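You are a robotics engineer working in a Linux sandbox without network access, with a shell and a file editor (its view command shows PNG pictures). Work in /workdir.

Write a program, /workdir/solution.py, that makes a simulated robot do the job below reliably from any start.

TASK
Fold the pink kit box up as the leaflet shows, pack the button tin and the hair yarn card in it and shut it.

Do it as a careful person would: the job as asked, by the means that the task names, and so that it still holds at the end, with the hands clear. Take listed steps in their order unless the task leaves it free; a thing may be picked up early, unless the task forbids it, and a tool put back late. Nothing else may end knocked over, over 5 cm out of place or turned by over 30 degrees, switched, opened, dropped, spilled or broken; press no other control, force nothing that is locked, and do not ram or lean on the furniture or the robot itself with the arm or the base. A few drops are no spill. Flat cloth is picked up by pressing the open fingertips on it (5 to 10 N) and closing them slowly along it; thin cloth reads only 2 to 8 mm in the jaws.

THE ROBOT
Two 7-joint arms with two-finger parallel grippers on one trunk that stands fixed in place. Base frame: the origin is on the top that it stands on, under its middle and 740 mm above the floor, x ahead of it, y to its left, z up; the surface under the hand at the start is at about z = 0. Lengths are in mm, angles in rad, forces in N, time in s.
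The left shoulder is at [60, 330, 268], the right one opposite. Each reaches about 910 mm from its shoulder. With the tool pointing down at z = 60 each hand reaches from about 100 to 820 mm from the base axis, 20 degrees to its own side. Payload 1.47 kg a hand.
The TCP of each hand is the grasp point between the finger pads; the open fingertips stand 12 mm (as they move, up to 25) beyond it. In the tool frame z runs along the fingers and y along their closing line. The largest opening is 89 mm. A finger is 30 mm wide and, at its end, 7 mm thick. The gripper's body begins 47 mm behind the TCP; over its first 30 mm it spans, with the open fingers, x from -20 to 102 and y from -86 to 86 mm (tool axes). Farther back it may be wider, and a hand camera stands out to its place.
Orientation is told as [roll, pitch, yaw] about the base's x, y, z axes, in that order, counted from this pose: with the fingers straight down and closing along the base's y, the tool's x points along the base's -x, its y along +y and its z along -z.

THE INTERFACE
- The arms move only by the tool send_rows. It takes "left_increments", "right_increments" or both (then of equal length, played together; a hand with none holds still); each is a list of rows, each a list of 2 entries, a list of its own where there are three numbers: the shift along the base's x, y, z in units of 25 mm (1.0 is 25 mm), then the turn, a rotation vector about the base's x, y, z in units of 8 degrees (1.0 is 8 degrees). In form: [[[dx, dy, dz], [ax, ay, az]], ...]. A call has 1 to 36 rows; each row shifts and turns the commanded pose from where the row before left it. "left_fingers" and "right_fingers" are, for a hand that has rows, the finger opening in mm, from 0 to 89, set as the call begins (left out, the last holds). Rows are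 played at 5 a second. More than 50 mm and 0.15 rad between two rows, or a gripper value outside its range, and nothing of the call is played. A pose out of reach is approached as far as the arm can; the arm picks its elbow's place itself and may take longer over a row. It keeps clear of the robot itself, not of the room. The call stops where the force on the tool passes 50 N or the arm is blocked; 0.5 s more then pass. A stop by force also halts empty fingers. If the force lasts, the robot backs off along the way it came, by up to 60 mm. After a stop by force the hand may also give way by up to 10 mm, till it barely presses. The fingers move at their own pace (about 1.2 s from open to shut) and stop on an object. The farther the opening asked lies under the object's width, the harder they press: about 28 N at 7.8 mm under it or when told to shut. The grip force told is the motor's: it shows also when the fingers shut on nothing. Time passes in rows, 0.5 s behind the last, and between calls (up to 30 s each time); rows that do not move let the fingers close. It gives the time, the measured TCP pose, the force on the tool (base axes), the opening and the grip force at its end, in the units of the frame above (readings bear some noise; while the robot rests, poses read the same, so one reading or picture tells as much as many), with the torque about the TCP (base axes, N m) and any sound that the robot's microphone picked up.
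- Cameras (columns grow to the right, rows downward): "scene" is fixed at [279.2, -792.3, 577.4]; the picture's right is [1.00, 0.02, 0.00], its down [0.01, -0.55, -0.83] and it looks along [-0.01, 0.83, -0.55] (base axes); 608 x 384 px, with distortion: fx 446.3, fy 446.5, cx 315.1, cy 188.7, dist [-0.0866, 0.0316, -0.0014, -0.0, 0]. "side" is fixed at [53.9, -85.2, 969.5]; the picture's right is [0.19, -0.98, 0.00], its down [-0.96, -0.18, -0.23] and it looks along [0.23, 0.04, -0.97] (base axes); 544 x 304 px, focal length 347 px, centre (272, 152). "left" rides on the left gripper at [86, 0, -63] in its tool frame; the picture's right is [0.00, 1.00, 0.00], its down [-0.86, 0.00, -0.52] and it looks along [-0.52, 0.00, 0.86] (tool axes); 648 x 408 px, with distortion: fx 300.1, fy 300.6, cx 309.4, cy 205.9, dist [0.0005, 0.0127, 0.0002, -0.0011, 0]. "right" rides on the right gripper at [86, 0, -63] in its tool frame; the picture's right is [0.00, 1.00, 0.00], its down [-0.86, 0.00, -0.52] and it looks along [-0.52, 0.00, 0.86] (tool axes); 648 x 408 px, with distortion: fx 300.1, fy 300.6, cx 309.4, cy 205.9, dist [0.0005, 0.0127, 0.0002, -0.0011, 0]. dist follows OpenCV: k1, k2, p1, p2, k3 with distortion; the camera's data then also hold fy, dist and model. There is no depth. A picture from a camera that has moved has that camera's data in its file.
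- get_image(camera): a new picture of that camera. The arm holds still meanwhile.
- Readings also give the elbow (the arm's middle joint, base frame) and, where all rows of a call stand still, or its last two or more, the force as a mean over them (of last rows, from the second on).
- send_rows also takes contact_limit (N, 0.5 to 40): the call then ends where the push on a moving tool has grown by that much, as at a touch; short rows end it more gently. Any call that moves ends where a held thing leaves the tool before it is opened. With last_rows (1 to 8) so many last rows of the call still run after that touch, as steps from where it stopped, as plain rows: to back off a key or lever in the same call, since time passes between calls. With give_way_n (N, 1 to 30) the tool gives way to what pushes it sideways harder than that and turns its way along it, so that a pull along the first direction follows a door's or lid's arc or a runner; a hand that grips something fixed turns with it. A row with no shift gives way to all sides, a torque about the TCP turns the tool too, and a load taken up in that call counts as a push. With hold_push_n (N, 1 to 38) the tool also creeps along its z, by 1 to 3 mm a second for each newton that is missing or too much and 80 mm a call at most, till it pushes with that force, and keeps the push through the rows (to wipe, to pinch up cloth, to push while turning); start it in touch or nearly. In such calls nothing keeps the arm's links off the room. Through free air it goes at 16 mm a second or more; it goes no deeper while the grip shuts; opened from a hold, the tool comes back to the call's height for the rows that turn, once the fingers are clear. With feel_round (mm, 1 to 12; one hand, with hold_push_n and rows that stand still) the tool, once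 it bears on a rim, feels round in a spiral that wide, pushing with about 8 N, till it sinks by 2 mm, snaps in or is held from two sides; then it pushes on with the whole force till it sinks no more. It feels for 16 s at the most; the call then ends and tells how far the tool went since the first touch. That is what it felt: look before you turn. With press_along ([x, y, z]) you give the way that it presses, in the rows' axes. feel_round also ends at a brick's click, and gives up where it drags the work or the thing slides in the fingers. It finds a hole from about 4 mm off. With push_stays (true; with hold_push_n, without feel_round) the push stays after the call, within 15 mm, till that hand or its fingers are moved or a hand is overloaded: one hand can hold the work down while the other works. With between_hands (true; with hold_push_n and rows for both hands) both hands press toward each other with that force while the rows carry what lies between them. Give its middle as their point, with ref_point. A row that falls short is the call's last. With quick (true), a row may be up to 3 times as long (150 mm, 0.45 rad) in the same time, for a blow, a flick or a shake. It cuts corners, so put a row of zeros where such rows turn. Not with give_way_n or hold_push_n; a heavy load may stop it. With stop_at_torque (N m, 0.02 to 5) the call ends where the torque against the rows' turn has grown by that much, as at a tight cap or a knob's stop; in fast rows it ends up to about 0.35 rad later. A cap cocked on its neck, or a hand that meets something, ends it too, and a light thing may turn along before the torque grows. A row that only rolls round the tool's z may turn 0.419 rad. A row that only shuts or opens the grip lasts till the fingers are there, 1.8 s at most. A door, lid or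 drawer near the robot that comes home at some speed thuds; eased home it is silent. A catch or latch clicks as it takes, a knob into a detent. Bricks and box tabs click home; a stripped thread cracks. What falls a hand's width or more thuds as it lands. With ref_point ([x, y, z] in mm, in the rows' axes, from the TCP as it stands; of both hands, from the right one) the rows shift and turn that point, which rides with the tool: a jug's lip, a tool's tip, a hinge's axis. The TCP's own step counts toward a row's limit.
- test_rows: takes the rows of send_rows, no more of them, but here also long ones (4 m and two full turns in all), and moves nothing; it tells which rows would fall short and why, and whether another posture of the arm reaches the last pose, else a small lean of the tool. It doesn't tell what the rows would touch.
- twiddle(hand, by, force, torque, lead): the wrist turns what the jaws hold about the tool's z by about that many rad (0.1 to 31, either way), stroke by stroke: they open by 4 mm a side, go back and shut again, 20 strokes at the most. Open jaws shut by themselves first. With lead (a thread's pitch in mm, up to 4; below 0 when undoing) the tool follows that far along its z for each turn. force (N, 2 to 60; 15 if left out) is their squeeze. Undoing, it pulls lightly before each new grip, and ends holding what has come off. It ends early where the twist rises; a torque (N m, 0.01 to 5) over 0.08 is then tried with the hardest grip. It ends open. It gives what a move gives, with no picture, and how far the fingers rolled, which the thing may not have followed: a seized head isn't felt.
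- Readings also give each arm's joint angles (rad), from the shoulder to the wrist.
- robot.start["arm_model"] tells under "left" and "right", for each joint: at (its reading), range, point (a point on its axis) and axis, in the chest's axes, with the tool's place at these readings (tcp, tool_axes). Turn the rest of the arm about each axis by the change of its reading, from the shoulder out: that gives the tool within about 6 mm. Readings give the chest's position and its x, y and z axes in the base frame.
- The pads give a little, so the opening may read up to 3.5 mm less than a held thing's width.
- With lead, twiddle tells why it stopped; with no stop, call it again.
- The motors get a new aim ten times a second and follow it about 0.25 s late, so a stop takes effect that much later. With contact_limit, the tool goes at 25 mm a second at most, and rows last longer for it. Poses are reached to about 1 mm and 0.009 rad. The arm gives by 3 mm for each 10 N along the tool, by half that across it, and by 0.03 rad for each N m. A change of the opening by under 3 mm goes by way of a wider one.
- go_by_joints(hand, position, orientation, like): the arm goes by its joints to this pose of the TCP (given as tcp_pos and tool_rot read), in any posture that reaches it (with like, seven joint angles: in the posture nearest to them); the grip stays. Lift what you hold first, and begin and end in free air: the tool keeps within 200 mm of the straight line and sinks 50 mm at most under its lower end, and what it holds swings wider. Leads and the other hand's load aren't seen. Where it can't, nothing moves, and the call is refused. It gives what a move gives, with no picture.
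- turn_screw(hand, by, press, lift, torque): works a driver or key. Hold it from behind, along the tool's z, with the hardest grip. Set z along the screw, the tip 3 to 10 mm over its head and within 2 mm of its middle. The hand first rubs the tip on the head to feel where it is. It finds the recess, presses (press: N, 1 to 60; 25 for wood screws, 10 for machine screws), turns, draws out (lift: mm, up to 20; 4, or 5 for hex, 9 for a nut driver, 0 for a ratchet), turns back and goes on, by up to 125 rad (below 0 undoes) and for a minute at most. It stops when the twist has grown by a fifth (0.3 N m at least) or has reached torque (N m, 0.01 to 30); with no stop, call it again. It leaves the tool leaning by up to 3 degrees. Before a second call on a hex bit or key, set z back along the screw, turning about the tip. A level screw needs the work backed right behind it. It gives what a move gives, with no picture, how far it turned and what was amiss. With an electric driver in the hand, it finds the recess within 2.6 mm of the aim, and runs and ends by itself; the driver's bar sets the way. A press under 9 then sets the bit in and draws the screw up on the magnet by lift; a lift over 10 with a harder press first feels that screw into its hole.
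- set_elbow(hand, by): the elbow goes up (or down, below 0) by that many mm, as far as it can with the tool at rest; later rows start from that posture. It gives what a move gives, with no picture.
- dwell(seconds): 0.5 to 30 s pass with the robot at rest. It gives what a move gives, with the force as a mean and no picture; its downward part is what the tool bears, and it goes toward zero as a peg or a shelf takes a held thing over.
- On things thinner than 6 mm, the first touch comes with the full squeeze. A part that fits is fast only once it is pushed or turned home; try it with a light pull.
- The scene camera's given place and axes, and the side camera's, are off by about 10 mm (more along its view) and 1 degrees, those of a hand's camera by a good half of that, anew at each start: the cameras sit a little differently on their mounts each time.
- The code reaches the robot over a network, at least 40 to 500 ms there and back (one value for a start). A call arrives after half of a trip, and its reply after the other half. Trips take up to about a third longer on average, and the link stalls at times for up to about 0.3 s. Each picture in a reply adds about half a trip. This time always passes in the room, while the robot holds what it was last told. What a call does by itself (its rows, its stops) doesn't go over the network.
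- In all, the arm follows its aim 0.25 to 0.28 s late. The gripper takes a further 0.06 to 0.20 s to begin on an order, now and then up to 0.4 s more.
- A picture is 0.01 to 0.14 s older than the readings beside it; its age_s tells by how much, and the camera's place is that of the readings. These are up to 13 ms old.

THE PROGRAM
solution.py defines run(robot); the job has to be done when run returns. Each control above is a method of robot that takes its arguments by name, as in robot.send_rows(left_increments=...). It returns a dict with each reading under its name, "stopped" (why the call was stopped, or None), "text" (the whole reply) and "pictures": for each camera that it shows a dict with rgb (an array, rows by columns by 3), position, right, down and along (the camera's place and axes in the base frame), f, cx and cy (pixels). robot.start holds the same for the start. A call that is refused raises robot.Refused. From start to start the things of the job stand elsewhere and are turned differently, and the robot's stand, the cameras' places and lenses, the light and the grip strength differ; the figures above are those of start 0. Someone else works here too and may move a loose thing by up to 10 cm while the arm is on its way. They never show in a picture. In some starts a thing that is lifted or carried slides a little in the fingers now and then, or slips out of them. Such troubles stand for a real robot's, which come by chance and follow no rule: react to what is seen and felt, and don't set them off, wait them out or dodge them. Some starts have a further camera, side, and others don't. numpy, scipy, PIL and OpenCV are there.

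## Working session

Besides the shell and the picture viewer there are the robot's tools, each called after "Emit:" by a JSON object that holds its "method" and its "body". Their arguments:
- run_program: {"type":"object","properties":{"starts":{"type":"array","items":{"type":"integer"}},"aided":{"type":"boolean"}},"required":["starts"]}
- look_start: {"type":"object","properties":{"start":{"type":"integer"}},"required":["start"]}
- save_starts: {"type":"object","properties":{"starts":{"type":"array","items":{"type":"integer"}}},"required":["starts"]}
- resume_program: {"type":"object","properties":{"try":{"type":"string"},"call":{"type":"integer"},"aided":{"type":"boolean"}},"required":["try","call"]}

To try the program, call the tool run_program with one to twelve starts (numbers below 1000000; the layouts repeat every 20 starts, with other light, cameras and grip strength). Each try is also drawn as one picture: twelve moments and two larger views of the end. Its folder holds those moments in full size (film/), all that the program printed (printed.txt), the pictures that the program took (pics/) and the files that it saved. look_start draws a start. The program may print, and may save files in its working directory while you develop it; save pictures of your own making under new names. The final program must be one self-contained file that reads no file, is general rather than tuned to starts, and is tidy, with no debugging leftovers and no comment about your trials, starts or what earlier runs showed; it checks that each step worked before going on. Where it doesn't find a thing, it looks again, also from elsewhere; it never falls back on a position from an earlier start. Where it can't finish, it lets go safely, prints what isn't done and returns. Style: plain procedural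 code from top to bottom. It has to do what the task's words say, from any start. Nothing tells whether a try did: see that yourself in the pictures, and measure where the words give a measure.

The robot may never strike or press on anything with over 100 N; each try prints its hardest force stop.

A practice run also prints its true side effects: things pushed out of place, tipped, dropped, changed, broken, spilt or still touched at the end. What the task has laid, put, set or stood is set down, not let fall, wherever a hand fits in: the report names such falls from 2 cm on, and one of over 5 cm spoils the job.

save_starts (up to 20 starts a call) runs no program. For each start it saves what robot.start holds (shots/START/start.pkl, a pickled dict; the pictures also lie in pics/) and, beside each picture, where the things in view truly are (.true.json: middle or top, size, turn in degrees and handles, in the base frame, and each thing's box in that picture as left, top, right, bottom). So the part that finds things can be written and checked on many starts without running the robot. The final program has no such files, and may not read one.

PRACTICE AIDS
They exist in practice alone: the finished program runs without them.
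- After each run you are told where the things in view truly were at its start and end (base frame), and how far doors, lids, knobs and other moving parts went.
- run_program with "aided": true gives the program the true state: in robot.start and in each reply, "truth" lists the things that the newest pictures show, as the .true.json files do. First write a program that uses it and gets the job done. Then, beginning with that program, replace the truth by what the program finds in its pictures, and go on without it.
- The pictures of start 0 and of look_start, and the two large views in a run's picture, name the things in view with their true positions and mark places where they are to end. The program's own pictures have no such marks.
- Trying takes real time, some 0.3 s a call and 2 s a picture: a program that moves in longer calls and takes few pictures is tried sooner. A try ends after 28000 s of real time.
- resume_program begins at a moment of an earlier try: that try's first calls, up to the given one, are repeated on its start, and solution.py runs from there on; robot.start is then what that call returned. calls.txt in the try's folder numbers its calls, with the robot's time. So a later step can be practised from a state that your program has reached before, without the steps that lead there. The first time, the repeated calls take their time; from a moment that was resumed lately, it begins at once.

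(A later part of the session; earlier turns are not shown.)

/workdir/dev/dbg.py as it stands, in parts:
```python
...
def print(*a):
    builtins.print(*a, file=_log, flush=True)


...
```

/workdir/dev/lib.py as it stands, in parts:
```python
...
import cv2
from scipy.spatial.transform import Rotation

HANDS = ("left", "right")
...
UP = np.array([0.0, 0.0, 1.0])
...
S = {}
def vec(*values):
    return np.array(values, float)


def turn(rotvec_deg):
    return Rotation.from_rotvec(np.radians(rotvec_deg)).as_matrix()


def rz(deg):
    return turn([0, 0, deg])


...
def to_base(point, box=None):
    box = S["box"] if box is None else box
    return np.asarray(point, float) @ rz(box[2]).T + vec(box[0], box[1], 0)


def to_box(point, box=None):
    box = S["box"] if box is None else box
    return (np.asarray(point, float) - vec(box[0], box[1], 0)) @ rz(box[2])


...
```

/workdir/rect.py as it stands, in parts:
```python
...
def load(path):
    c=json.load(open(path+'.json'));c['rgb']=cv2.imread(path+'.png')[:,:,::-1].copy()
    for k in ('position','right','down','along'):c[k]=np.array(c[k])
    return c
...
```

View /workdir/v/a.png

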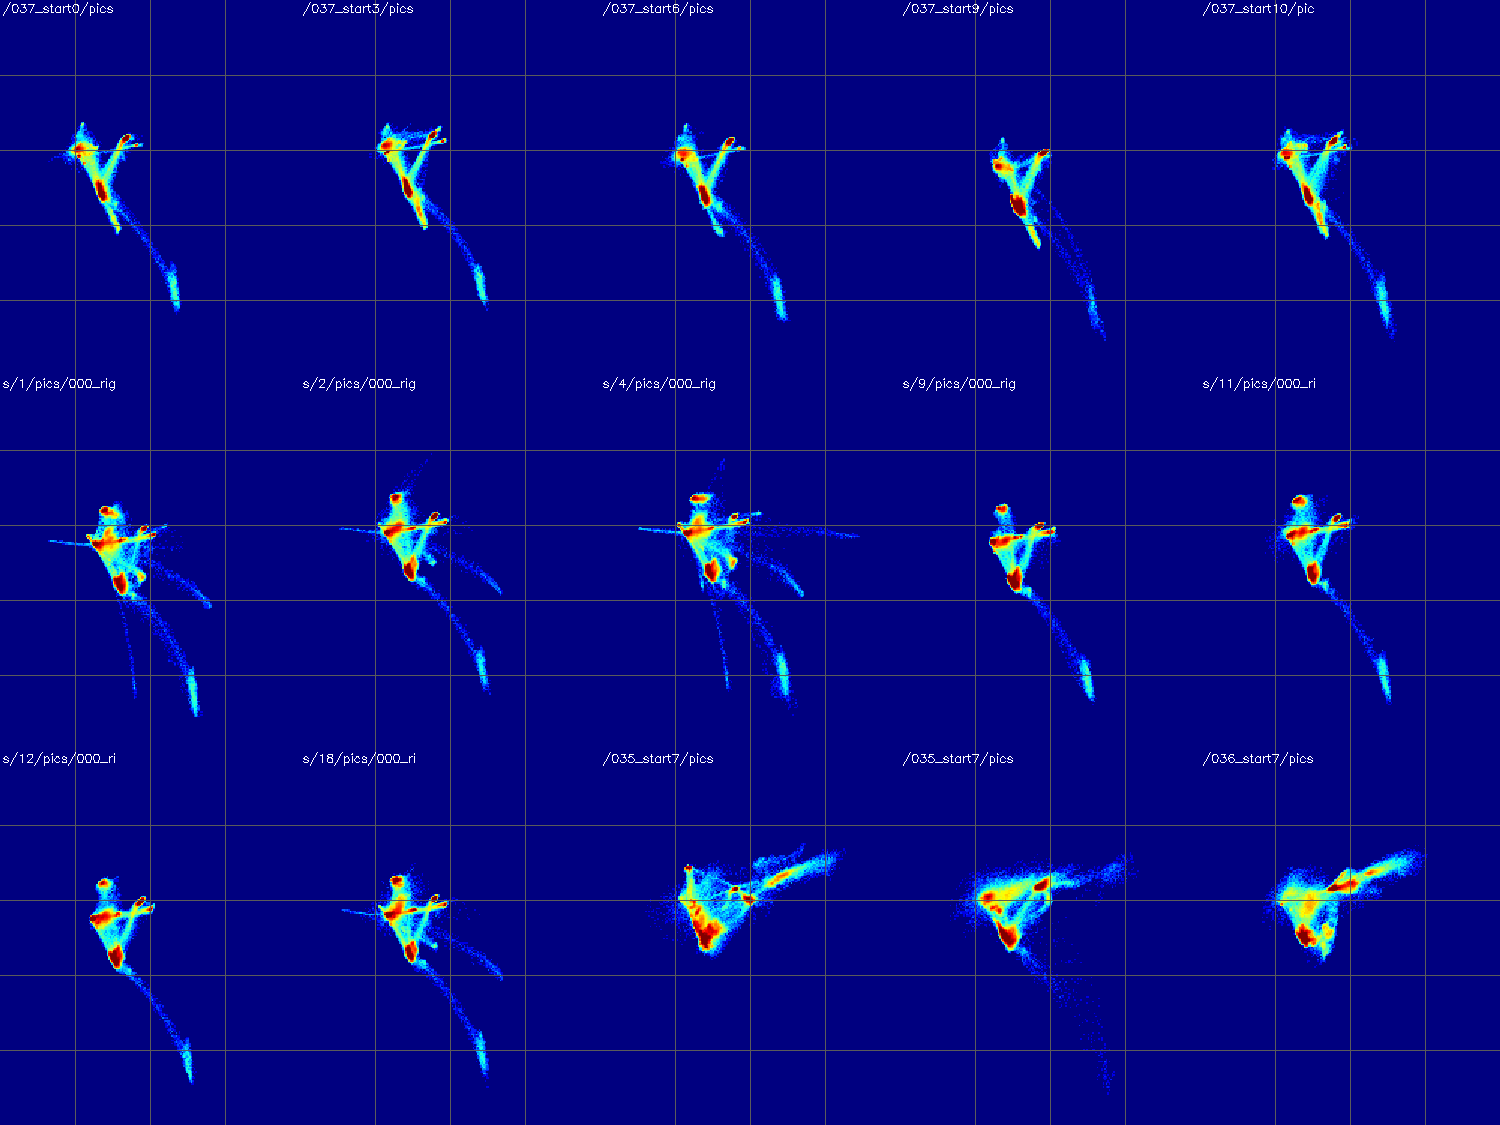

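```bash
cd /workdir; cat > dev/see.py <<'EOF'


def mirrored(points):
    return [(-x, y) for x, y in points[::-1]]


def both(points):
    return points + mirrored(points)


# The blank lying flat: for each panel its parent, a point of its crease, the way out from the crease, its outline.
PANELS = {
    "base": (None, (0, 0), (0, 1), both([(76.6, -76.7), (76.6, 76.7)])),
    "front wall": ("base", (0, 76.7), (0, 1), both([(79.5, 76.7), (79.5, 123.6)])),
    "wall top": ("front wall", (0, 123.6), (0, 1), both([(76, 123.6), (76, 130.5)])),
    "inner wall": ("wall top", (0, 130.5), (0, 1), both([(74, 130.5), (74, 175), (62, 175), (62, 177.5), (29, 177.5), (29, 175)])),
    "back wall": ("base", (0, -76.7), (0, -1), both([(76.5, -123.7), (76.5, -76.7)])),
    "lid": ("back wall", (0, -123.7), (0, -1), both([(71.9, -266.7), (71.9, -123.7)])),
    "flap": ("lid", (0, -266.7), (0, -1), both([(55, -304.5), (66, -266.7)])),
}
for end, sign, flip in (("far", 1, list), ("near", -1, mirrored)):
    PANELS[end + " side"] = ("base", (76.6 * sign, 0), (sign, 0), flip([(76.6, -73.3), (124, -73.3), (124, 73.3), (76.6, 73.3)]))
    PANELS[end + " front ear"] = (end + " side", (0, 73.3), (0, 1), flip([(81, 73.3), (122.5, 73.3), (122.5, 113), (113, 131.5), (81, 131.5)]))
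    PANELS[end + " back ear"] = (end + " side", (0, -73.3), (0, -1), flip([(79.5, -126.5), (110, -126.5), (122, -108), (122, -73.3), (79.5, -73.3)]))
    PANELS[end + " wing"] = ("lid", (71.9 * sign, 0), (sign, 0), flip([(71.9, -259), (110, -244), (110, -172), (96, -146), (85, -136), (71.9, -131)]))
CARD = 3.0


def placed(box, folds):
    """Rotation and shift that take each panel from the flat blank to its place in the base frame."""
    frames = {None: (rz(box[2]), vec(box[0], box[1], 0))}
    for name, (parent, crease, out, _) in PANELS.items():
        R, t = frames[parent]
        if folds.get(name):
            bend, crease = turn(np.cross((*out, 0), UP) * folds[name]), vec(*crease, CARD / 2)
            R, t = R @ bend, t + R @ (crease - bend @ crease)
        frames[name] = R, t
    return frames


def eye(view, mounts=None):
    """Place and axes of a view's camera, with the error of its mount taken out."""
    mount = (mounts or S["mount"])[view["hand"]]
    R = np.array([view["right"], view["down"], view["along"]], float)
    return view["position"] + mount[:3] @ R, turn(mount[3:]) @ R


def project(view, points, mounts=None):
    place, R = eye(view, mounts)
    p = (points - place) @ R.T
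    x, y = (np.clip(p[..., k] / np.maximum(p[..., 2], 5), -2, 2) for k in (0, 1))
    k1, k2, p1, p2, k3 = view.get("dist", np.zeros(5))
    r = np.minimum(x * x + y * y, 2.2)
    gain = 1 + r * (k1 + r * (k2 + r * k3))
    u = x * gain + 2 * p1 * x * y + p2 * (r + 2 * x * x)
    v = y * gain + 2 * p2 * x * y + p1 * (r + 2 * y * y)
    return np.stack([view["f"] * u + view["cx"], view.get("fy", view["f"]) * v + view["cy"]], -1)


def sample(image, pixels):
    """Values of an image at pixels, and 0 outside it."""
    flat = pixels.reshape(-1, 2)
    return map_coordinates(image, [flat[:, 1], flat[:, 0]], order=1, cval=0).reshape(pixels.shape[:-1])


def tinted(view):
    """Adds maps of how pink, how orange and how grey each pixel is, and of bare table, judged against the wood."""
    smooth = cv2.GaussianBlur(view["rgb"].astype(np.float32), (0, 0), 0.8)
    logs = np.log(smooth + 3)
    tint = logs[..., [0, 2]] - logs[..., 1:2]
    wood = vec(0.22, -0.36)
    for _ in range(4):
        alike = (abs(tint - wood) < (0.1, 0.14)).all(-1)
        wood = np.median(tint[alike], 0) if alike.sum() > 500 else wood
    red, blue = np.moveaxis(tint - wood, -1, 0)
    rosy, blue = 2.74 * red + 1.52 * blue, blue / 0.35
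    view["light"] = smooth.mean(-1)
    view["pink"] = np.clip(np.minimum(rosy, blue), 0, 1).astype(np.float32)
    view["wood"] = ((abs(blue) < 0.38) & (rosy < 0.8) & (rosy > -0.4)).astype(np.float32)
    view["orange"] = ((blue < -0.9) & (red > 0.25)).astype(np.float32)
    view["grey"] = ((blue > 0.4) & (rosy < 0.45)).astype(np.float32)
    return view


def outline(view, box, folds, spacing=5.0):
    """Points of the card's silhouette: their panels, places on the flat blank, pixels and outward normals."""
    frames, camera = placed(box, folds), eye(view)[0]
    covered = np.zeros(view["pink"].shape, np.uint8)
    names, points, pixels, normals = [], [], [], []
    for name, (_, _, _, corners) in PANELS.items():
        R, t = frames[name]
        side = CARD * ((camera - t) @ R[:, 2] > CARD / 2)
        corners = np.array([(*c, side) for c in corners])
        for a, b in zip(corners, np.roll(corners, -1, 0)):
            length = np.linalg.norm(b - a)
            along = (b - a) / length
            for s in np.arange(4 + (length - 8) % spacing / 2, length - 3.9, spacing):
                names.append(name)
                points.append(a + s * along)
                pixels.append((np.array([points[-1], points[-1] + along, points[-1] + np.cross(along, UP)])) @ R.T + t)
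        ring = np.concatenate([np.linspace(a, b, 6) for a, b in zip(corners, np.roll(corners, -1, 0))])
        cv2.fillPoly(covered, [np.round(project(view, ring @ R.T + t)).astype(np.int32)], 1)
    pixels, ahead, outside = np.moveaxis(project(view, np.array(pixels)), 1, 0)
    normals = (ahead - pixels)[:, ::-1] * (1, -1)
    normals *= np.sign(((outside - pixels) * normals).sum(1))[:, None] / (np.linalg.norm(normals, axis=1)[:, None] + 1e-9)
    covered = covered.astype(np.float32)
    keep = (sample(covered, pixels - 3 * normals) > 0.9) & (sample(np.ones_like(covered), pixels + 8 * normals) > 0)
    for away in (2.5, 5, 8):
        keep &= sample(covered, pixels + away * normals) < 0.1
    return np.array(names)[keep], np.array(points)[keep], pixels[keep], normals[keep]


def match(view, box, folds, span):
    """Looks across the silhouette, within a span of pixels, for where pink gives way to the table."""
    names, points, pixels, normals = outline(view, box, folds)
    steps = np.arange(-span - 8, span + 8.1, 0.5)
    across = pixels[:, None] + normals[:, None] * steps[:, None]
    pink, wood = sample(view["pink"], across), sample(view["wood"], across)
    k = np.arange(16, len(steps) - 16)
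    crossing = (pink[:, k] >= 0.5) & (pink[:, k + 1] < 0.5) & (pink[:, k - 5] > 0.7) & (wood[:, k + 8] + wood[:, k + 14] > 0.9)
    best = k[np.where(crossing, abs(steps[k]), 1e3).argmin(1)]
    rows, found = np.arange(len(best)), crossing.any(1)
    before, after = pink[rows, best], pink[rows, best + 1]
    edge = pixels + normals * (steps[best] + 0.5 * (before - 0.5) / np.maximum(before - after, 1e-3))[:, None]
    middle = len(steps) // 2
    wrong = ~found & ((wood[:, middle - 8] > 0.5) | (pink[:, middle + 10] > 0.7))
    return names[found], points[found], edge[found], normals[found], wrong.sum()


def fit(views, box, folds, loose=(), calibrate=False, spans=(20, 10, 5, 3, 3)):
    """Fits the box's place, the loose creases and, to calibrate, the camera mounts to the silhouettes."""
    hands = sorted({v["hand"] for v in views}) if calibrate else []
    x = np.concatenate([box, [0], [folds.get(n, 0) for n in loose], *[S["mount"][h] for h in hands]])
    spread = np.concatenate([[200, 200, 60, 0.5], [30] * len(loose), *[[6, 6, 6, 0.7, 0.7, 0.7]] * len(hands)])
    prior = x * (np.arange(len(x)) < 4 + len(loose))

    def unpack(x):
        mounts = {**S["mount"], **dict(zip(hands, x[4 + len(loose):].reshape(-1, 6)))}
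        return x[:3], {**folds, **dict(zip(loose, x[4:]))}, mounts

    def misfit(x):
        box, folds, mounts = unpack(x)
        frames, gaps = placed(box, folds), []
        for view, (names, points, edge, normals, _) in zip(views, matches):
            R, t = (np.array([frames[n][k] for n in names]).reshape(-1, *shape) for k, shape in enumerate(((3, 3), (3,))))
            gaps.append(((edge - project(view, np.einsum("nij,nj->ni", R, points) + t, mounts)) * normals).sum(1) - x[3])
        return np.concatenate(gaps)

    for span in spans:
        box, bent, S["mount"] = unpack(x)
        matches = [match(view, box, bent, span) for view in views]
        gaps = misfit(x)
        J = np.array([(gaps - misfit(x + 0.01 * e)) / 0.01 for e in np.eye(len(x))]).T
        step = np.zeros(len(x))
        for _ in range(6):
            weight = 1 / (1 + ((gaps - J @ step) / (0.25 * span)) ** 2) ** 2
            normal = (J.T * weight) @ J + np.diag(spread ** -2.0)
            step = np.linalg.solve(normal, (J.T * weight) @ gaps + (prior - x) / spread ** 2)
        x = x + step
    box, bent, S["mount"] = unpack(x)
    good = (abs(misfit(x)) < 1.8).sum()
    doubt = np.sqrt(np.diag(np.linalg.inv(normal)))
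    return {"box": box, "folds": bent, "agree": good / max(1, len(gaps) + sum(m[4] for m in matches)), "points": good,
            "doubt": max(doubt[0], doubt[1], 2 * doubt[2]), "fold doubt": dict(zip(loose, doubt[4:])), "bias": x[3], "rms": np.median(abs(misfit(x))) if good else 9}


def search(view, around, folds, distance, angle):
    """The place of the box, near a given one, whose silhouette best covers the pink in a view."""
    inside, outside = [], []
    frames = placed((0, 0, 0), folds)
    for name, (_, _, _, corners) in PANELS.items():
        R, t = frames[name]
        corners = np.array([(*c, CARD) for c in corners])
        middle = corners.mean(0)
        inside += [R @ (middle + k * (c - middle)) + t for c in corners for k in (0.4, 0.8)]
    inside = np.array(inside)
    grid = np.mgrid[-200:201:10, -380:261:10].reshape(2, -1).T
    gap = cKDTree(np.concatenate([np.linspace(a, b, 8) for a, b in zip(inside, np.roll(inside, 1, 0))])[:, :2]).query(grid)[0]
    outside = np.c_[grid, np.zeros(len(grid))][(gap > 35) & (gap < 50)][::2]
    vote = cv2.GaussianBlur(view["pink"] - view["wood"], (0, 0), 3)
    shifts = np.mgrid[-distance:distance + 1:12, -distance:distance + 1:12, 0:1].reshape(3, -1).T + (around[0], around[1], 0)
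    best = []
    for yaw in around[2] + np.arange(-angle, angle + 1, 6):
        votes = [sample(vote, project(view, shifts[:, None] + p @ rz(yaw).T)).mean(1) for p in (inside, outside)]
        score = votes[0] - votes[1]
        best.append((score.max(), *shifts[score.argmax(), :2], yaw))
    return vec(*max(best)[1:])
EOF
sed -i 's/^from scipy.spatial.transform import Rotation/from scipy.ndimage import map_coordinates\nfrom scipy.spatial import cKDTree\nfrom scipy.spatial.transform import Rotation/' dev/lib.py
cat > off.py <<'EOF'
import json,glob,time
exec(open('/workdir/dev/lib.py').read()+open('/workdir/dev/see.py').read())
np.set_printoptions(precision=2,suppress=True,linewidth=200)
def load(path):
    path=path.rsplit('.',1)[0] if path.endswith(('.png','.json')) else path
    c=json.load(open(path+'.json'));c['rgb']=cv2.imread(path+'.png')[:,:,::-1].copy()
    for k in ('position','right','down','along'):c[k]=np.array(c[k])
    c['hand']=path.split('_')[-1];c['path']=path
    return tinted(c)
def fresh(): S['mount']={h:np.zeros(6) for h in HANDS}
def overlay(v,box,folds,scale=2,all=False):
    im=cv2.resize(np.clip(v['rgb'][:,:,::-1]*(130/v['rgb'].mean()),0,255).astype(np.uint8),None,fx=scale,fy=scale,interpolation=cv2.INTER_CUBIC)
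    n,p,px,no=outline(v,box,folds)
    for q in px: cv2.circle(im,tuple(np.round((q+0.5)*scale-0.5).astype(int)),1,(0,255,0),-1)
    cv2.putText(im,v['path'][-24:],(4,14),0,0.5,(0,255,255))
    return im
fresh()
EOF
cat > /tmp/t1.py <<'EOF'
exec(open('/workdir/off.py').read())
TR={0:(216,17,-17),3:(173,-74,-32),6:(256.1,39.2,-42.9),9:(329.8,4.9,-27),10:(185.1,-100.8,9.9)}
import pickle
out={}
for s in TR:
    fresh()
    V=[load(f) for f in sorted(glob.glob(f'runs/037_start{s}/pics/*.png')) if '000_' not in f and 'scene' not in f]
    t=time.time();b=search(V[0],(270,-70,0),{},168,180);t1=time.time()
    r=fit(V[:1],b,{});r0=r['box']
    r=fit(V,r['box'],{},calibrate=True)
    print(s,b,r0,r['box']-TR[s],'ag %.2f n%d bias %.2f med %.2f doubt %.2f'%(r['agree'],r['points'],r['bias'],r['rms'],r['doubt']),S['mount']['left'],S['mount']['right'],'%.1f %.1f'%(t1-t,time.time()-t1))
    print('    ',*[fit([v],r['box'],{},spans=(5,3))['box']-r['box'] for v in V])
    out[s]=(r['box'],S['mount'])
pickle.dump(out,open('v/cal.pkl','wb'))
EOF
python3 /tmp/t1.py
```

```text
0 [222.  14. -18.] [221.8   19.08 -17.49] [-0.05 -0.72  0.41] ag 0.94 n1451 bias 0.23 med 0.43 doubt 0.13 [-0.63 -0.73 -5.24 -0.26 -0.01  0.91] [ 4.28  2.2  -1.32  0.37  0.03  0.5 ] 6.3 6.9
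     [ 0.04 -0.45 -0.02] [0.5  0.22 0.06] [ 0.27  1.43 -0.28] [ 0.1  -0.12  0.11] [-0.   -1.23 -0.31] [-0.1  -0.15 -0.01] [ 0.07 -0.11 -0.33] [-0.33 -0.56  0.07] [ 0.51 -0.06 -0.67]
3 [174. -70. -36.] [179.54 -67.07 -32.11] [ 0.83  2.62 -0.61] ag 0.93 n1210 bias 0.34 med 0.44 doubt 0.19 [-4.01  4.28 -5.06 -1.04  0.36 -0.31] [  9.59   2.83 -11.38   0.23  -0.08  -0.  ] 5.6 6.1
     [ 1.43 -1.03  0.2 ] [0.93 0.79 0.17] [ 0.63  0.58 -0.14] [0.61 0.02 0.13] [ 0.27  0.29 -0.09] [-0.05 -0.35  0.21] [-0.6  -0.09  0.04] [ 0.67 -0.38  0.27] [-0.79 -0.4   0.1 ]
6 [258.  38. -42.] [259.76  44.76 -43.07] [-0.48  0.38  0.47] ag 0.92 n1358 bias 0.05 med 0.40 doubt 0.12 [-0.1  -1.81  7.23 -0.02  0.05  0.7 ] [-1.99 -1.62 -1.64  0.56 -0.61 -0.06] 6.2 3.9
     [0.91 1.22 0.07] [ 1.65  1.09 -0.11] [0.27 0.71 0.05] [0.16 0.24 0.02] [-0.77 -1.05 -0.05] [ 0.45  0.24 -0.07] [-0.26  0.12 -0.08] [-0.75 -1.11  0.07] [-0.88 -1.22 -0.03]
9 [330. -10. -30.] [329.54   2.29 -26.85] [-0.44 -0.51  0.43] ag 0.88 n1408 bias 0.60 med 0.41 doubt 0.11 [-1.3  -0.76 -3.11  0.18 -0.35 -0.37] [-6.91 -1.33  4.54 -0.49 -0.07  0.71] 5.9 7.2
     [ 1.77 -0.88 -0.51] [0.43 0.   0.06] [ 1.23  1.38 -0.32] [0.11 0.09 0.  ] [-0.07 -2.04 -0.53] [ 0.66 -0.18  0.02] [ 0.11 -0.11 -0.03] [-0.68 -1.18  0.36] [-0.16 -0.65 -0.08]
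10 [ 198. -226. -174.] [ 207.54 -231.02 -173.58] [  19.6  -128.1  -183.69] ag 0.31 n378 bias -0.18 med 0.86 doubt 0.49 [ 2.03 -2.37  0.64 -0.09 -0.76 -0.14] [-0.69  1.81 -2.22  0.42  0.    0.31] 7.1 5.7
     [ 0.02 -0.37 -0.  ] [-1.32  7.41 -0.04] [-0.37  0.03 -0.03] [ 0.17 -0.04 -0.01] [-0.2   0.38 -0.02] [-0.49 -0.33  0.04] [ 0.63 -0.22  0.19] [-0.41  0.    0.08] [-0.31 -0.75 -0.12]
```

```bash
cd /workdir; cat > /tmp/t2.py <<'EOF'
exec(open('/workdir/off.py').read())
import pickle
cal=pickle.load(open('v/cal.pkl','rb'))
k=3
X,Y=np.meshgrid(np.arange(-135,135,1/k),np.arange(190,-315,-1/k))
acc=0;n=0
for s in (0,3,6,9):
    box,S['mount']=cal[s]
    for f in sorted(glob.glob(f'runs/037_start{s}/pics/*.png')):
        if '000_' in f or 'scene' in f: continue
        v=load(f);b=fit([v],box,{},spans=(5,3))['box']
        u=project(v,to_base(np.dstack([X,Y,X*0+3]),b)).astype(np.float32)
        im=cv2.remap(v['rgb'],u[...,0],u[...,1],cv2.INTER_CUBIC).astype(float)
        ok=cv2.remap(cv2.erode((v['light']>35).astype(np.float32),np.ones((5,5))),u[...,0],u[...,1],0)[...,None]
        ok=ok*(np.linalg.norm(to_base(np.dstack([X,Y,X*0]),b)-v['position'],axis=2)[...,None]/300)**-4
        acc=acc+im*ok*100/np.median(v['light']);n=n+ok
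im=np.clip(acc/(n+1e-6)*1.5,0,255).astype(np.uint8)[:,:,::-1].copy()
for name,(_,_,_,c) in PANELS.items():
    c=np.array(c)
    for a,b in zip(c,np.roll(c,-1,0)):
        for p in np.linspace(a,b,max(2,int(np.linalg.norm(a-b)/3))): im[int(round((190-p[1])*k)),int(round((p[0]+135)*k))]=(0,255,0)
cv2.imwrite('v/a.png',cv2.rotate(im,cv2.ROTATE_90_CLOCKWISE))
EOF
python3 /tmp/t2.py
```

```text
(no output)
```

View /workdir/v/a.png

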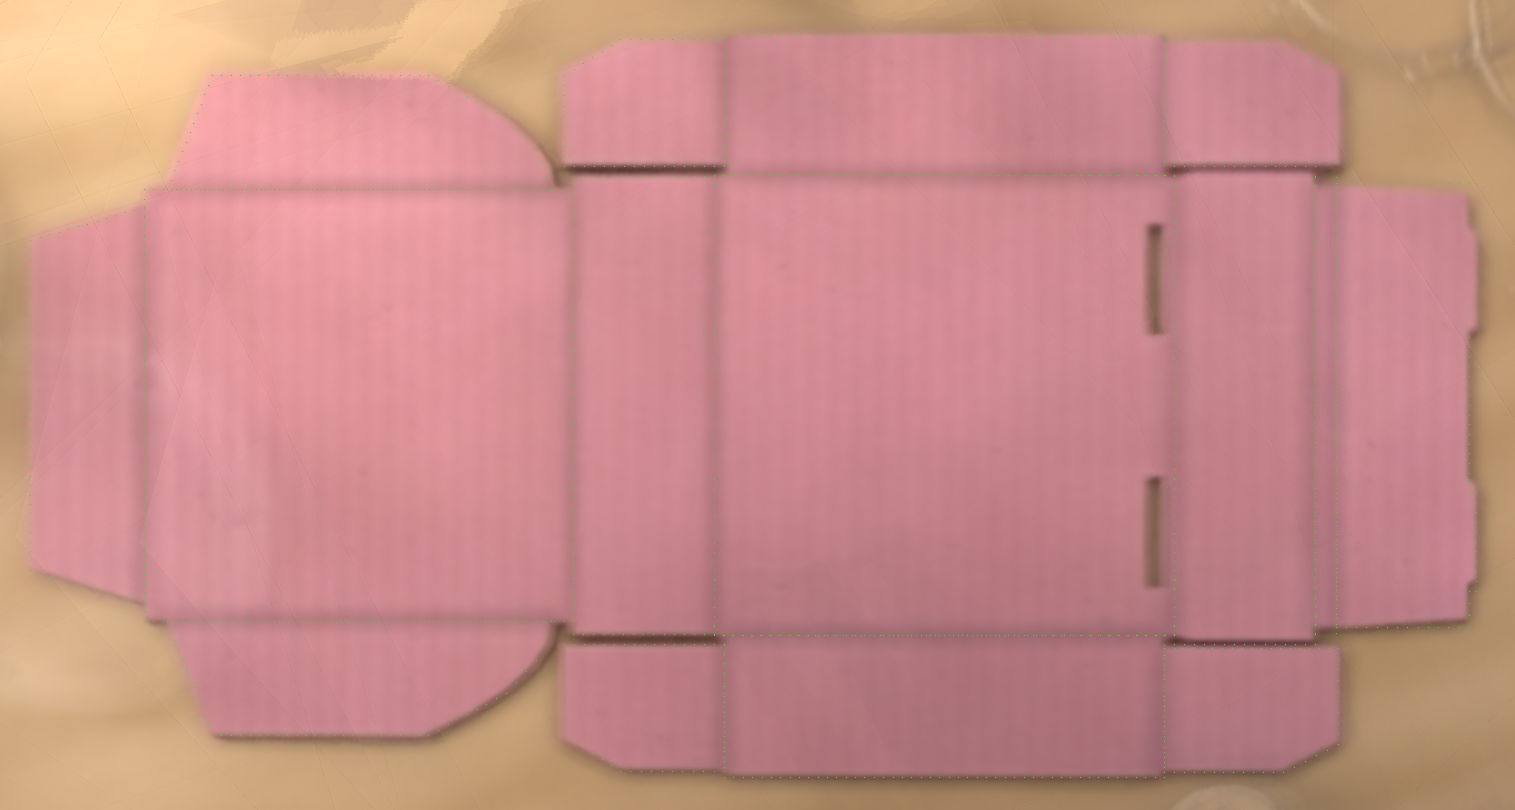

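```bash
cd /workdir; python3 - <<'EOF'
import re
s=open('dev/see.py').read()
s=s.replace('both([(79.5, 76.7), (79.5, 123.6)])','both([(78, 76.7), (78, 123.6)])').replace('both([(76, 123.6), (76, 130.5)])','both([(74.5, 123.6), (74.5, 130.5)])')
s=s.replace('[(74, 130.5), (74, 175), (62, 175), (62, 177.5), (29, 177.5), (29, 175)]','[(74.3, 130.5), (71, 174.5), (61, 174.5), (58, 177), (27.5, 177), (25, 174.5)]')
s=s.replace('(110, -172), (96, -146), (85, -136), (71.9, -131)','(110, -172), (103, -158), (96, -147), (85, -136), (78.5, -132), (71.9, -130.5)')
s=s.replace('def search(view, around','def search(views, around')
s=s.replace('''    vote = cv2.GaussianBlur(view["pink"] - view["wood"], (0, 0), 3)
''','''    votes = [cv2.GaussianBlur(view["pink"] - view["wood"], (0, 0), 3) for view in views]
''')
s=s.replace('''        votes = [sample(vote, project(view, shifts[:, None] + p @ rz(yaw).T)).mean(1) for p in (inside, outside)]
        score = votes[0] - votes[1]
''','''        score = sum(sign * sample(vote, project(view, shifts[:, None] + points @ rz(yaw).T)).mean(1)
                    for view, vote in zip(views, votes) for sign, points in ((1, inside), (-1, outside)))
''')
open('dev/see.py','w').write(s)
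EOF
cat > /tmp/t3.py <<'EOF'
exec(open('/workdir/off.py').read())
import pickle,collections
TR={0:(216,17,-17),3:(173,-74,-32),6:(256.1,39.2,-42.9),9:(329.8,4.9,-27),10:(185.1,-100.8,9.9)}
res=collections.defaultdict(list);out={}
for s in TR:
    fresh()
    V=[load(f) for f in sorted(glob.glob(f'runs/037_start{s}/pics/*.png')) if '000_' not in f and 'scene' not in f]
    r=fit(V,vec(*TR[s]),{},calibrate=True,spans=(20,10,5,4,4,4))
    print(s,r['box']-TR[s],'ag %.2f n%d bias %.2f med %.2f'%(r['agree'],r['points'],r['bias'],r['rms']),S['mount']['left'],S['mount']['right'])
    print('    ',*[np.round(fit([v],r['box'],{},spans=(5,3))['box']-r['box'],1) for v in V])
    out[s]=(r['box'],S['mount'])
    for v in V:
        names,pts,edge,nor,_=match(v,r['box'],{},5)
        px=project(v,to_base(pts,r['box']));g=((edge-px)*nor).sum(1)-r['bias']
        for n,p,gi,no,q in zip(names,pts,g,nor,px):
            c=np.array(PANELS[n][3]);d=[abs(np.cross(np.r_[(b-a)/np.linalg.norm(b-a),0],np.r_[p[:2]-a,0])[2]) for a,b in zip(c,np.roll(c,-1,0))]
            i=int(np.argmin(d));a,b=c[i],np.roll(c,-1,0)[i];al=(b-a)/np.linalg.norm(b-a);o=np.array([al[1],-al[0],0])
            k=(project(v,to_base(p+o,r['box']))-q)@no
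            cam=to_box(eye(v)[0],r['box'])-p
            if k>0.6: res[(n,tuple(a),tuple(b))].append(((p[:2]-a)@al/np.linalg.norm(b-a),gi/k,cam@o/cam[2]))
for k,v in res.items():
    v=np.array(v)
    if len(v)>15:
        A=np.c_[1-v[:,0],v[:,0],v[:,2]];w=np.ones(len(v))
        for _ in range(5):
            x=np.linalg.solve((A.T*w)@A+np.diag([.5,.5,2]),(A.T*w)@v[:,1]);w=1/(1+((v[:,1]-A@x)/0.7)**2)
        print(k[0],*[tuple(map(float,q)) for q in k[1:]],len(v),np.round(x,1))
pickle.dump(out,open('v/cal.pkl','wb'))
EOF
python3 /tmp/t3.py
```

```text
0 [ 0.22 -0.63  0.33] ag 0.95 n1427 bias 0.16 med 0.44 [-0.86 -1.03 -5.11 -0.23 -0.04  0.95] [ 4.45  2.26 -0.99  0.35  0.05  0.49]
     [-0.2 -0.7  0. ] [0.6 0.4 0. ] [ 0.2  1.3 -0.1] [0.1 0.1 0.2] [-0.4 -1.5 -0.2] [-0.1 -0.2 -0. ] [ 0.  -0.3 -0.3] [-0.4 -0.7  0.1] [ 0.3  0.3 -0.5]
3 [ 1.16  2.52 -0.58] ag 0.95 n1218 bias 0.36 med 0.40 [-4.25  4.42 -5.05 -1.07  0.31 -0.15] [  9.51   2.2  -11.02   0.31  -0.08   0.07]
     [ 1.1 -0.8  0. ] [0.8 0.6 0.1] [ 0.5  0.4 -0.1] [0.7 0.  0.2] [ 0.2  0.3 -0. ] [-0.1 -0.1  0.1] [-0.8  0.   0.1] [ 0.7 -0.1  0.2] [-0.5 -0.3  0.1]
6 [-0.38  0.57  0.39] ag 0.94 n1366 bias 0.24 med 0.43 [-0.32 -1.4   7.15 -0.06 -0.03  0.75] [-2.12 -1.81 -1.91  0.59 -0.65 -0.08]
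     [-0.3 -0.   0.1] [ 1.6  1.4 -0.1] [ 0.9  1.7 -0.2] [0.2 0.1 0.1] [-0.1  0.8  0.1] [ 1.   0.8 -0.2] [-0.3  0.1  0. ] [-1.  -1.6  0.1] [-1.2 -1.5  0. ]
9 [-0.28 -1.53  0.16] ag 0.85 n1330 bias 0.05 med 0.34 [-2.35 -0.02 -3.71  0.04 -0.52 -0.27] [-5.9  -1.44  5.58 -0.49  0.14  0.5 ]
     [0.7 0.2 0. ] [1.8 2.  0.3] [-0.3 -0.7 -0.1] [-0.2 -0.5  0. ] [-0.3 -0.3 -0.1] [0.7 0.2 0.1] [ 0.1  0.2 -0.1] [-0.1  0.1  0.4] [-0.1 -0.1 -0.1]
10 [ 0.96 -0.41  0.65] ag 0.95 n1250 bias -0.05 med 0.41 [ 2.81 -0.18  2.04 -0.45 -0.6   0.07] [-0.99  4.34 -2.56  0.   -0.12  0.48]
     [-0.  -0.9  0.2] [ 0.5 -3.4  0.3] [-0.3  0.1 -0.1] [ 0.2  0.5 -0.1] [-0.2  0.2 -0.1] [-1.1  0.6  0.1] [ 0.1  0.5 -0. ] [-1.3 -0.2  0.2] [ 0.   1.3 -0.2]
inner wall (74.3, 130.5) (71.0, 174.5) 268 [0.  0.4 0.1]
inner wall (71.0, 174.5) (61.0, 174.5) 288 [-0.1 -0.1 -0.7]
inner wall (58.0, 177.0) (27.5, 177.0) 249 [ 0.4  0.5 -0.8]
inner wall (-71.0, 174.5) (-74.3, 130.5) 172 [ 0.1 -0.2  0.4]
lid (71.9, -266.7) (71.9, -123.7) 40 [0.5 1.7 0.1]
lid (-71.9, -266.7) (71.9, -266.7) 21 [ 0.2  0.4 -0.2]
flap (55.0, -304.5) (66.0, -266.7) 144 [0.1 0.7 0.2]
flap (-55.0, -304.5) (55.0, -304.5) 207 [-0.3  0.  -0.4]
far side (124.0, -73.3) (124.0, 73.3) 1172 [-0.4 -0.1  0.2]
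far front ear (122.5, 73.3) (122.5, 113.0) 268 [-0.4 -0.4  0.1]
far front ear (122.5, 113.0) (113.0, 131.5) 121 [-0.6 -0.4 -0.6]
far front ear (113.0, 131.5) (81.0, 131.5) 176 [ 0.5  0.4 -0.6]
far back ear (79.5, -126.5) (110.0, -126.5) 146 [ 0.9  1.1 -0.8]
far back ear (110.0, -126.5) (122.0, -108.0) 111 [ 1.9 -0.3  0.3]
far back ear (122.0, -108.0) (122.0, -73.3) 246 [-0.3 -0.4  0.2]
far wing (71.9, -259.0) (110.0, -244.0) 129 [ 0.2  0.3 -0.6]
far wing (110.0, -244.0) (110.0, -172.0) 372 [0.6 1.  0.3]
far wing (110.0, -172.0) (103.0, -158.0) 70 [ 0.6  0.5 -0.3]
far wing (103.0, -158.0) (96.0, -147.0) 71 [ 0.7  0.7 -0.5]
far wing (96.0, -147.0) (85.0, -136.0) 66 [ 1.   1.4 -0.4]
near side (-124.0, 73.3) (-124.0, -73.3) 685 [-0.2 -0.2 -0. ]
near front ear (-81.0, 131.5) (-113.0, 131.5) 122 [ 1.2  1.3 -1.5]
near front ear (-113.0, 131.5) (-122.5, 113.0) 41 [-0.2 -0.4 -0.1]
near front ear (-122.5, 113.0) (-122.5, 73.3) 131 [-0.2 -0.4  0.5]
near back ear (-122.0, -73.3) (-122.0, -108.0) 147 [-0.7 -0.6 -0.4]
near back ear (-122.0, -108.0) (-110.0, -126.5) 67 [-0.9  1.2 -0.7]
near back ear (-110.0, -126.5) (-79.5, -126.5) 120 [ 0.5  0.8 -0.4]
near wing (-85.0, -136.0) (-96.0, -147.0) 63 [ 1.4  0.9 -0.3]
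near wing (-96.0, -147.0) (-103.0, -158.0) 58 [ 0.4  0.5 -0.4]
near wing (-103.0, -158.0) (-110.0, -172.0) 43 [ 0.4  0.3 -0.6]
lid (-71.9, -123.7) (-71.9, -266.7) 26 [ 1.4  0.2 -0.1]
flap (-66.0, -266.7) (-55.0, -304.5) 84 [ 0.2 -0.1 -0.5]
near wing (-110.0, -172.0) (-110.0, -244.0) 160 [ 0.6  0.2 -0.1]
near wing (-110.0, -244.0) (-71.9, -259.0) 79 [ 0.1 -0.1 -0.8]
```

```bash
cd /workdir; cat > /tmp/t4.py <<'EOF'
exec(open('/workdir/off.py').read())
import pickle
cal=pickle.load(open('v/cal.pkl','rb'))
for s in (3,6):
    tips=[np.array(l.split('|')[1].split()[1:4],float) for l in open(f'runs/037_start{s}/log.txt') if 'view' in l]
    fs=[f for f in sorted(glob.glob(f'runs/037_start{s}/pics/*.png')) if '000_' not in f and 'scene' not in f]
    c0=json.load(open(f'runs/037_start{s}/pics/000_left.json'));print(c0)
    for f,t in zip(fs,tips):
        v=load(f);y=v['right'];x=-0.856*v['down']-0.517*v['along'];z=np.cross(x,y)
        p=v['position']-86*x+(63+24.4)*z
        box,m=cal[s];S['mount']=dict(m)
        r=fit([v],box,{},spans=(5,3))
        print(f[-13:],p-t,v['age_s'],r['rms'].round(2),r['bias'].round(2),r['doubt'].round(2))
EOF
python3 /tmp/t4.py
```

```text
{'position': [298.7, 76.2, 347.8], 'right': [-0.0002, 1.0, 0.0005], 'down': [0.8559, -0.0001, 0.5172], 'along': [0.5172, 0.0005, -0.8559], 'f': 300.1, 'cx': 309.4, 'cy': 205.9, 'fy': 300.6, 'dist': [0.0005, 0.0127, 0.0002, -0.0011, 0], 'model': 'radial', 'age_s': 0.03}
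/003_left.png [ 0.91  0.49 -0.77] 0.03 0.23 0.52 0.25
/006_left.png [ 0.72  0.1  -0.9 ] 0.035 0.12 0.03 0.72
/008_left.png [ 0.63  0.28 -0.02] 0.035 0.17 0.18 0.31
/011_left.png [ 1.06  0.2  -0.87] 0.039 0.25 0.0 0.23
/013_left.png [ 1.4   0.51 -1.11] 0.052 0.32 0.36 0.16
018_right.png [-0.53  0.99  0.55] 0.024 0.21 -0.02 0.23
021_right.png [-0.08  0.87  0.94] 0.054 0.52 0.06 0.2
023_right.png [0.16 0.86 0.66] 0.054 0.3 -0.28 0.23
026_right.png [-0.34  0.59  0.98] 0.034 0.24 0.48 0.29
{'position': [357.5, 131.5, 338.7], 'right': [0.0009, 1.0, 0.0014], 'down': [0.8562, -0.0015, 0.5166], 'along': [0.5166, 0.0008, -0.8562], 'f': 300.1, 'cx': 309.4, 'cy': 205.9, 'fy': 300.6, 'dist': [0.0005, 0.0127, 0.0002, -0.0011, 0], 'model': 'radial', 'age_s': 0.056}
/003_left.png [0.2  0.45 0.34] 0.026 0.37 0.03 0.22
/006_left.png [-0.65  0.73 -1.39] 0.03 0.14 -0.03 0.35
/008_left.png [-0.23  0.52 -0.58] 0.029 0.14 -0.23 0.32
/011_left.png [-0.25  0.7   0.53] 0.035 0.38 0.17 0.14
/013_left.png [-0.31  0.69 -0.29] 0.03 0.26 0.57 0.21
018_right.png [-0.53 -0.15  0.48] 0.036 0.22 0.02 0.21
021_right.png [-0.5  0.1  0.6] 0.042 0.25 0.49 0.18
023_right.png [-0.5  -0.17  0.29] 0.034 0.23 -0.07 0.31
026_right.png [-0.67 -0.18  0.41] 0.036 0.34 0.18 0.17
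```

```bash
cd /workdir; cat > /tmp/t5.py <<'EOF'
exec(open('/workdir/off.py').read())
import pickle
from scipy.optimize import least_squares
cal=pickle.load(open('v/cal.pkl','rb'))
TR={0:(216,17,-17),3:(173,-74,-32),6:(256.1,39.2,-42.9),9:(329.8,4.9,-27),10:(185.1,-100.8,9.9)}
for s in TR:
    box,m=cal[s];S['mount']=dict(m)
    V=[load(f) for f in sorted(glob.glob(f'runs/037_start{s}/pics/*.png')) if '000_' not in f and 'scene' not in f]
    M=[match(v,fit([v],box,{},spans=(6,4))['box'],{},3) for v in V]
    def run(mode):
        def res(x):
            out=[]
            for i,(v,(n,p,e,no,_)) in enumerate(zip(V,M)):
                h=HANDS.index(v['hand']);v=dict(v);mm={v['hand']:x[4+6*h:10+6*h].copy()}
                if 'K' in mode:
                    k=x[16+3*h:19+3*h];v['f']+=k[0];v['fy']+=k[0];v['cx']+=k[1];v['cy']+=k[2]
                if 'V' in mode: mm[v['hand']]+=x[22+6*i:28+6*i]*(1,1,1,.2,.2,.2)
                out.append(((e-project(v,to_base(p,x[:3]),mm))*no).sum(1)-x[3])
            return np.concatenate(out+[x[16:22]*0.3,x[22:]*1.0,x[4:16]*np.tile([.1,.1,.1,1,1,1],2)*.5])
        r=least_squares(res,np.r_[box,0,m['left'],m['right'],np.zeros(6+6*len(V))],loss='soft_l1',f_scale=0.7)
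        print(s,mode,'med %.2f'%np.median(abs(r.fun[:-72])),r.x[:3]-TR[s],r.x[4:10],r.x[10:16],r.x[16:22] if 'K' in mode else '')
        if 'V' in mode and s in (3,6): print(r.x[22:].reshape(-1,6)*(1,1,1,.2,.2,.2))
    for mode in ('','K','V'): run(mode)
EOF
python3 /tmp/t5.py
```

```text
0  med 0.50 [ 0.67 -0.32  0.16] [-0.04 -1.3  -4.73 -0.19  0.12  0.79] [ 4.9   2.12 -0.27  0.37  0.14  0.4 ] 
0 K med 0.45 [ 0.8  -0.26  0.2 ] [-1.91 -2.84 -5.93 -0.27  0.16  0.77] [ 4.21  0.17 -0.31  0.15  0.2   0.42] [ 1.41 -2.13 -1.92  0.56 -1.15 -3.18]
0 V med 0.27 [-1.51  0.47  0.67] [-1.69 -1.59 -4.4  -0.29 -0.28  1.2 ] [ 2.41  1.97  0.53  0.42 -0.31  0.84] 
3  med 0.47 [ 1.19  1.98 -0.43] [-4.28  4.03 -4.73 -1.03  0.28 -0.04] [  9.86   2.05 -10.72   0.34  -0.06   0.23] 
3 K med 0.44 [ 1.25  1.93 -0.36] [-7.02  4.53 -2.45 -0.95  0.37 -0.05] [ 9.85 -0.59 -8.92 -0.03  0.02  0.24] [-2.01 -3.21  0.99 -1.11 -0.42 -4.51]
3 V med 0.24 [2.37 1.11 0.86] [-6.51  2.04 -4.69 -0.59 -0.41  1.05] [  7.39   2.7  -11.92   0.46  -0.51   1.27] 
[[-0.3  -0.78 -0.09 -0.01 -0.04  0.04]
 [ 1.38 -0.09 -0.06 -0.04 -0.24 -0.13]
 [ 0.38  0.15  0.54  0.28  0.25  0.09]
 [-0.05  0.07  0.43  0.04  0.55  0.02]
 [-1.77  0.48 -1.95 -0.33 -0.16 -0.03]
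 [-0.82  0.43  0.11  0.03 -0.27  0.06]
 [ 1.91  0.54 -1.23 -0.51 -0.18 -0.07]
 [ 0.24 -3.82  0.2   0.04  0.31  0.03]
 [-0.38 -0.1   0.32  0.08  0.15 -0.01]]
6  med 0.48 [-0.31  0.46  0.38] [-0.26 -2.1   7.43  0.02  0.02  0.79] [-1.46 -1.98 -1.5   0.61 -0.53 -0.07] 
6 K med 0.44 [-0.46  0.42  0.34] [ 1.44 -2.72  8.14 -0.12 -0.1   0.8 ] [-2.41 -2.18  1.37  0.39 -0.41 -0.12] [-1.    2.54 -1.4  -2.92 -1.67 -1.44]
6 V med 0.29 [-2.35  1.56  1.15] [-2.5  -2.14  7.12 -0.05 -0.53  1.41] [-3.48 -2.62 -1.46  0.59 -0.91  0.64] 
[[-1.37  0.23  0.41 -0.17 -0.06  0.05]
 [ 0.71 -0.47 -0.23 -0.09 -0.12  0.02]
 [ 0.35 -0.32  0.02  0.34  0.05 -0.21]
 [ 0.48  0.23  0.82  0.32  0.41  0.11]
 [-1.12  0.26 -2.21 -0.08 -0.03 -0.03]
 [-0.28  2.33  0.55 -0.26 -0.21  0.15]
 [ 0.62 -0.26 -1.57 -0.11  0.04  0.  ]
 [-0.2  -0.26 -0.49  0.1   0.24  0.02]
 [-0.02 -0.2   1.23  0.49 -0.05 -0.21]]
9  med 0.60 [ 0.02 -0.76  0.41] [-2.61  0.61 -3.65 -0.06 -0.55 -0.18] [-5.3  -0.8   5.95 -0.59  0.24  0.59] 
9 K med 0.54 [ 0.08 -0.54  0.4 ] [-4.77  0.39 -6.84  0.14 -0.24 -0.24] [-7.39 -1.06  3.5  -0.57  0.46  0.5 ] [ 3.1  -4.11  0.77  2.6  -3.47 -0.23]
9 V med 0.35 [-0.31  0.93  0.38] [-4.57 -0.47 -3.21  0.02 -0.92 -0.27] [-7.49 -1.39  6.85 -0.54 -0.16  0.47] 
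10  med 0.49 [ 0.97 -0.22  0.46] [ 3.29 -0.31  2.64 -0.45 -0.5  -0.17] [-0.91  3.87 -2.42  0.09 -0.08  0.35] 
10 K med 0.46 [ 1.   -0.05  0.4 ] [ 1.27  0.85  2.3  -0.29 -0.4  -0.25] [-0.02  4.98 -5.43  0.38 -0.01  0.31] [ 0.25 -2.64  2.11  3.    0.49  2.71]
10 V med 0.28 [-1.18 -0.8   0.73] [ 4.13 -0.89  1.96 -0.48 -0.46  0.1 ] [-1.77  3.99 -2.5   0.03 -0.19  0.57] 
```

```bash
cd /workdir; cat > /tmp/t6.py <<'EOF'
exec(open('/workdir/off.py').read())
import pickle
cal=pickle.load(open('v/cal.pkl','rb'))
s=6
box,m=cal[s];S['mount']=dict(m);T=[]
for f in sorted(glob.glob(f'runs/037_start{s}/pics/*.png')):
    if '000_' in f or 'scene' in f: continue
    v=load(f);n,p,e,no,_=match(v,box,{},5);px=project(v,to_base(p,box));g=((e-px)*no).sum(1)
    im=np.clip(v['rgb'][:,:,::-1]*(130/v['rgb'].mean()),0,255).astype(np.uint8)
    for q,gi,k in zip(px,g,no): cv2.line(im,tuple(q.round().astype(int)),tuple((q+k*gi*15).round().astype(int)),(0,255,0) if gi>0 else (255,0,0))
    T.append(im)
cv2.imwrite('v/a.png',cv2.resize(np.vstack([np.hstack(T[i:i+3]) for i in (0,3,6)]),None,fx=.9,fy=.9,interpolation=cv2.INTER_AREA))
EOF
python3 /tmp/t6.py
```

```text
(no output)
```

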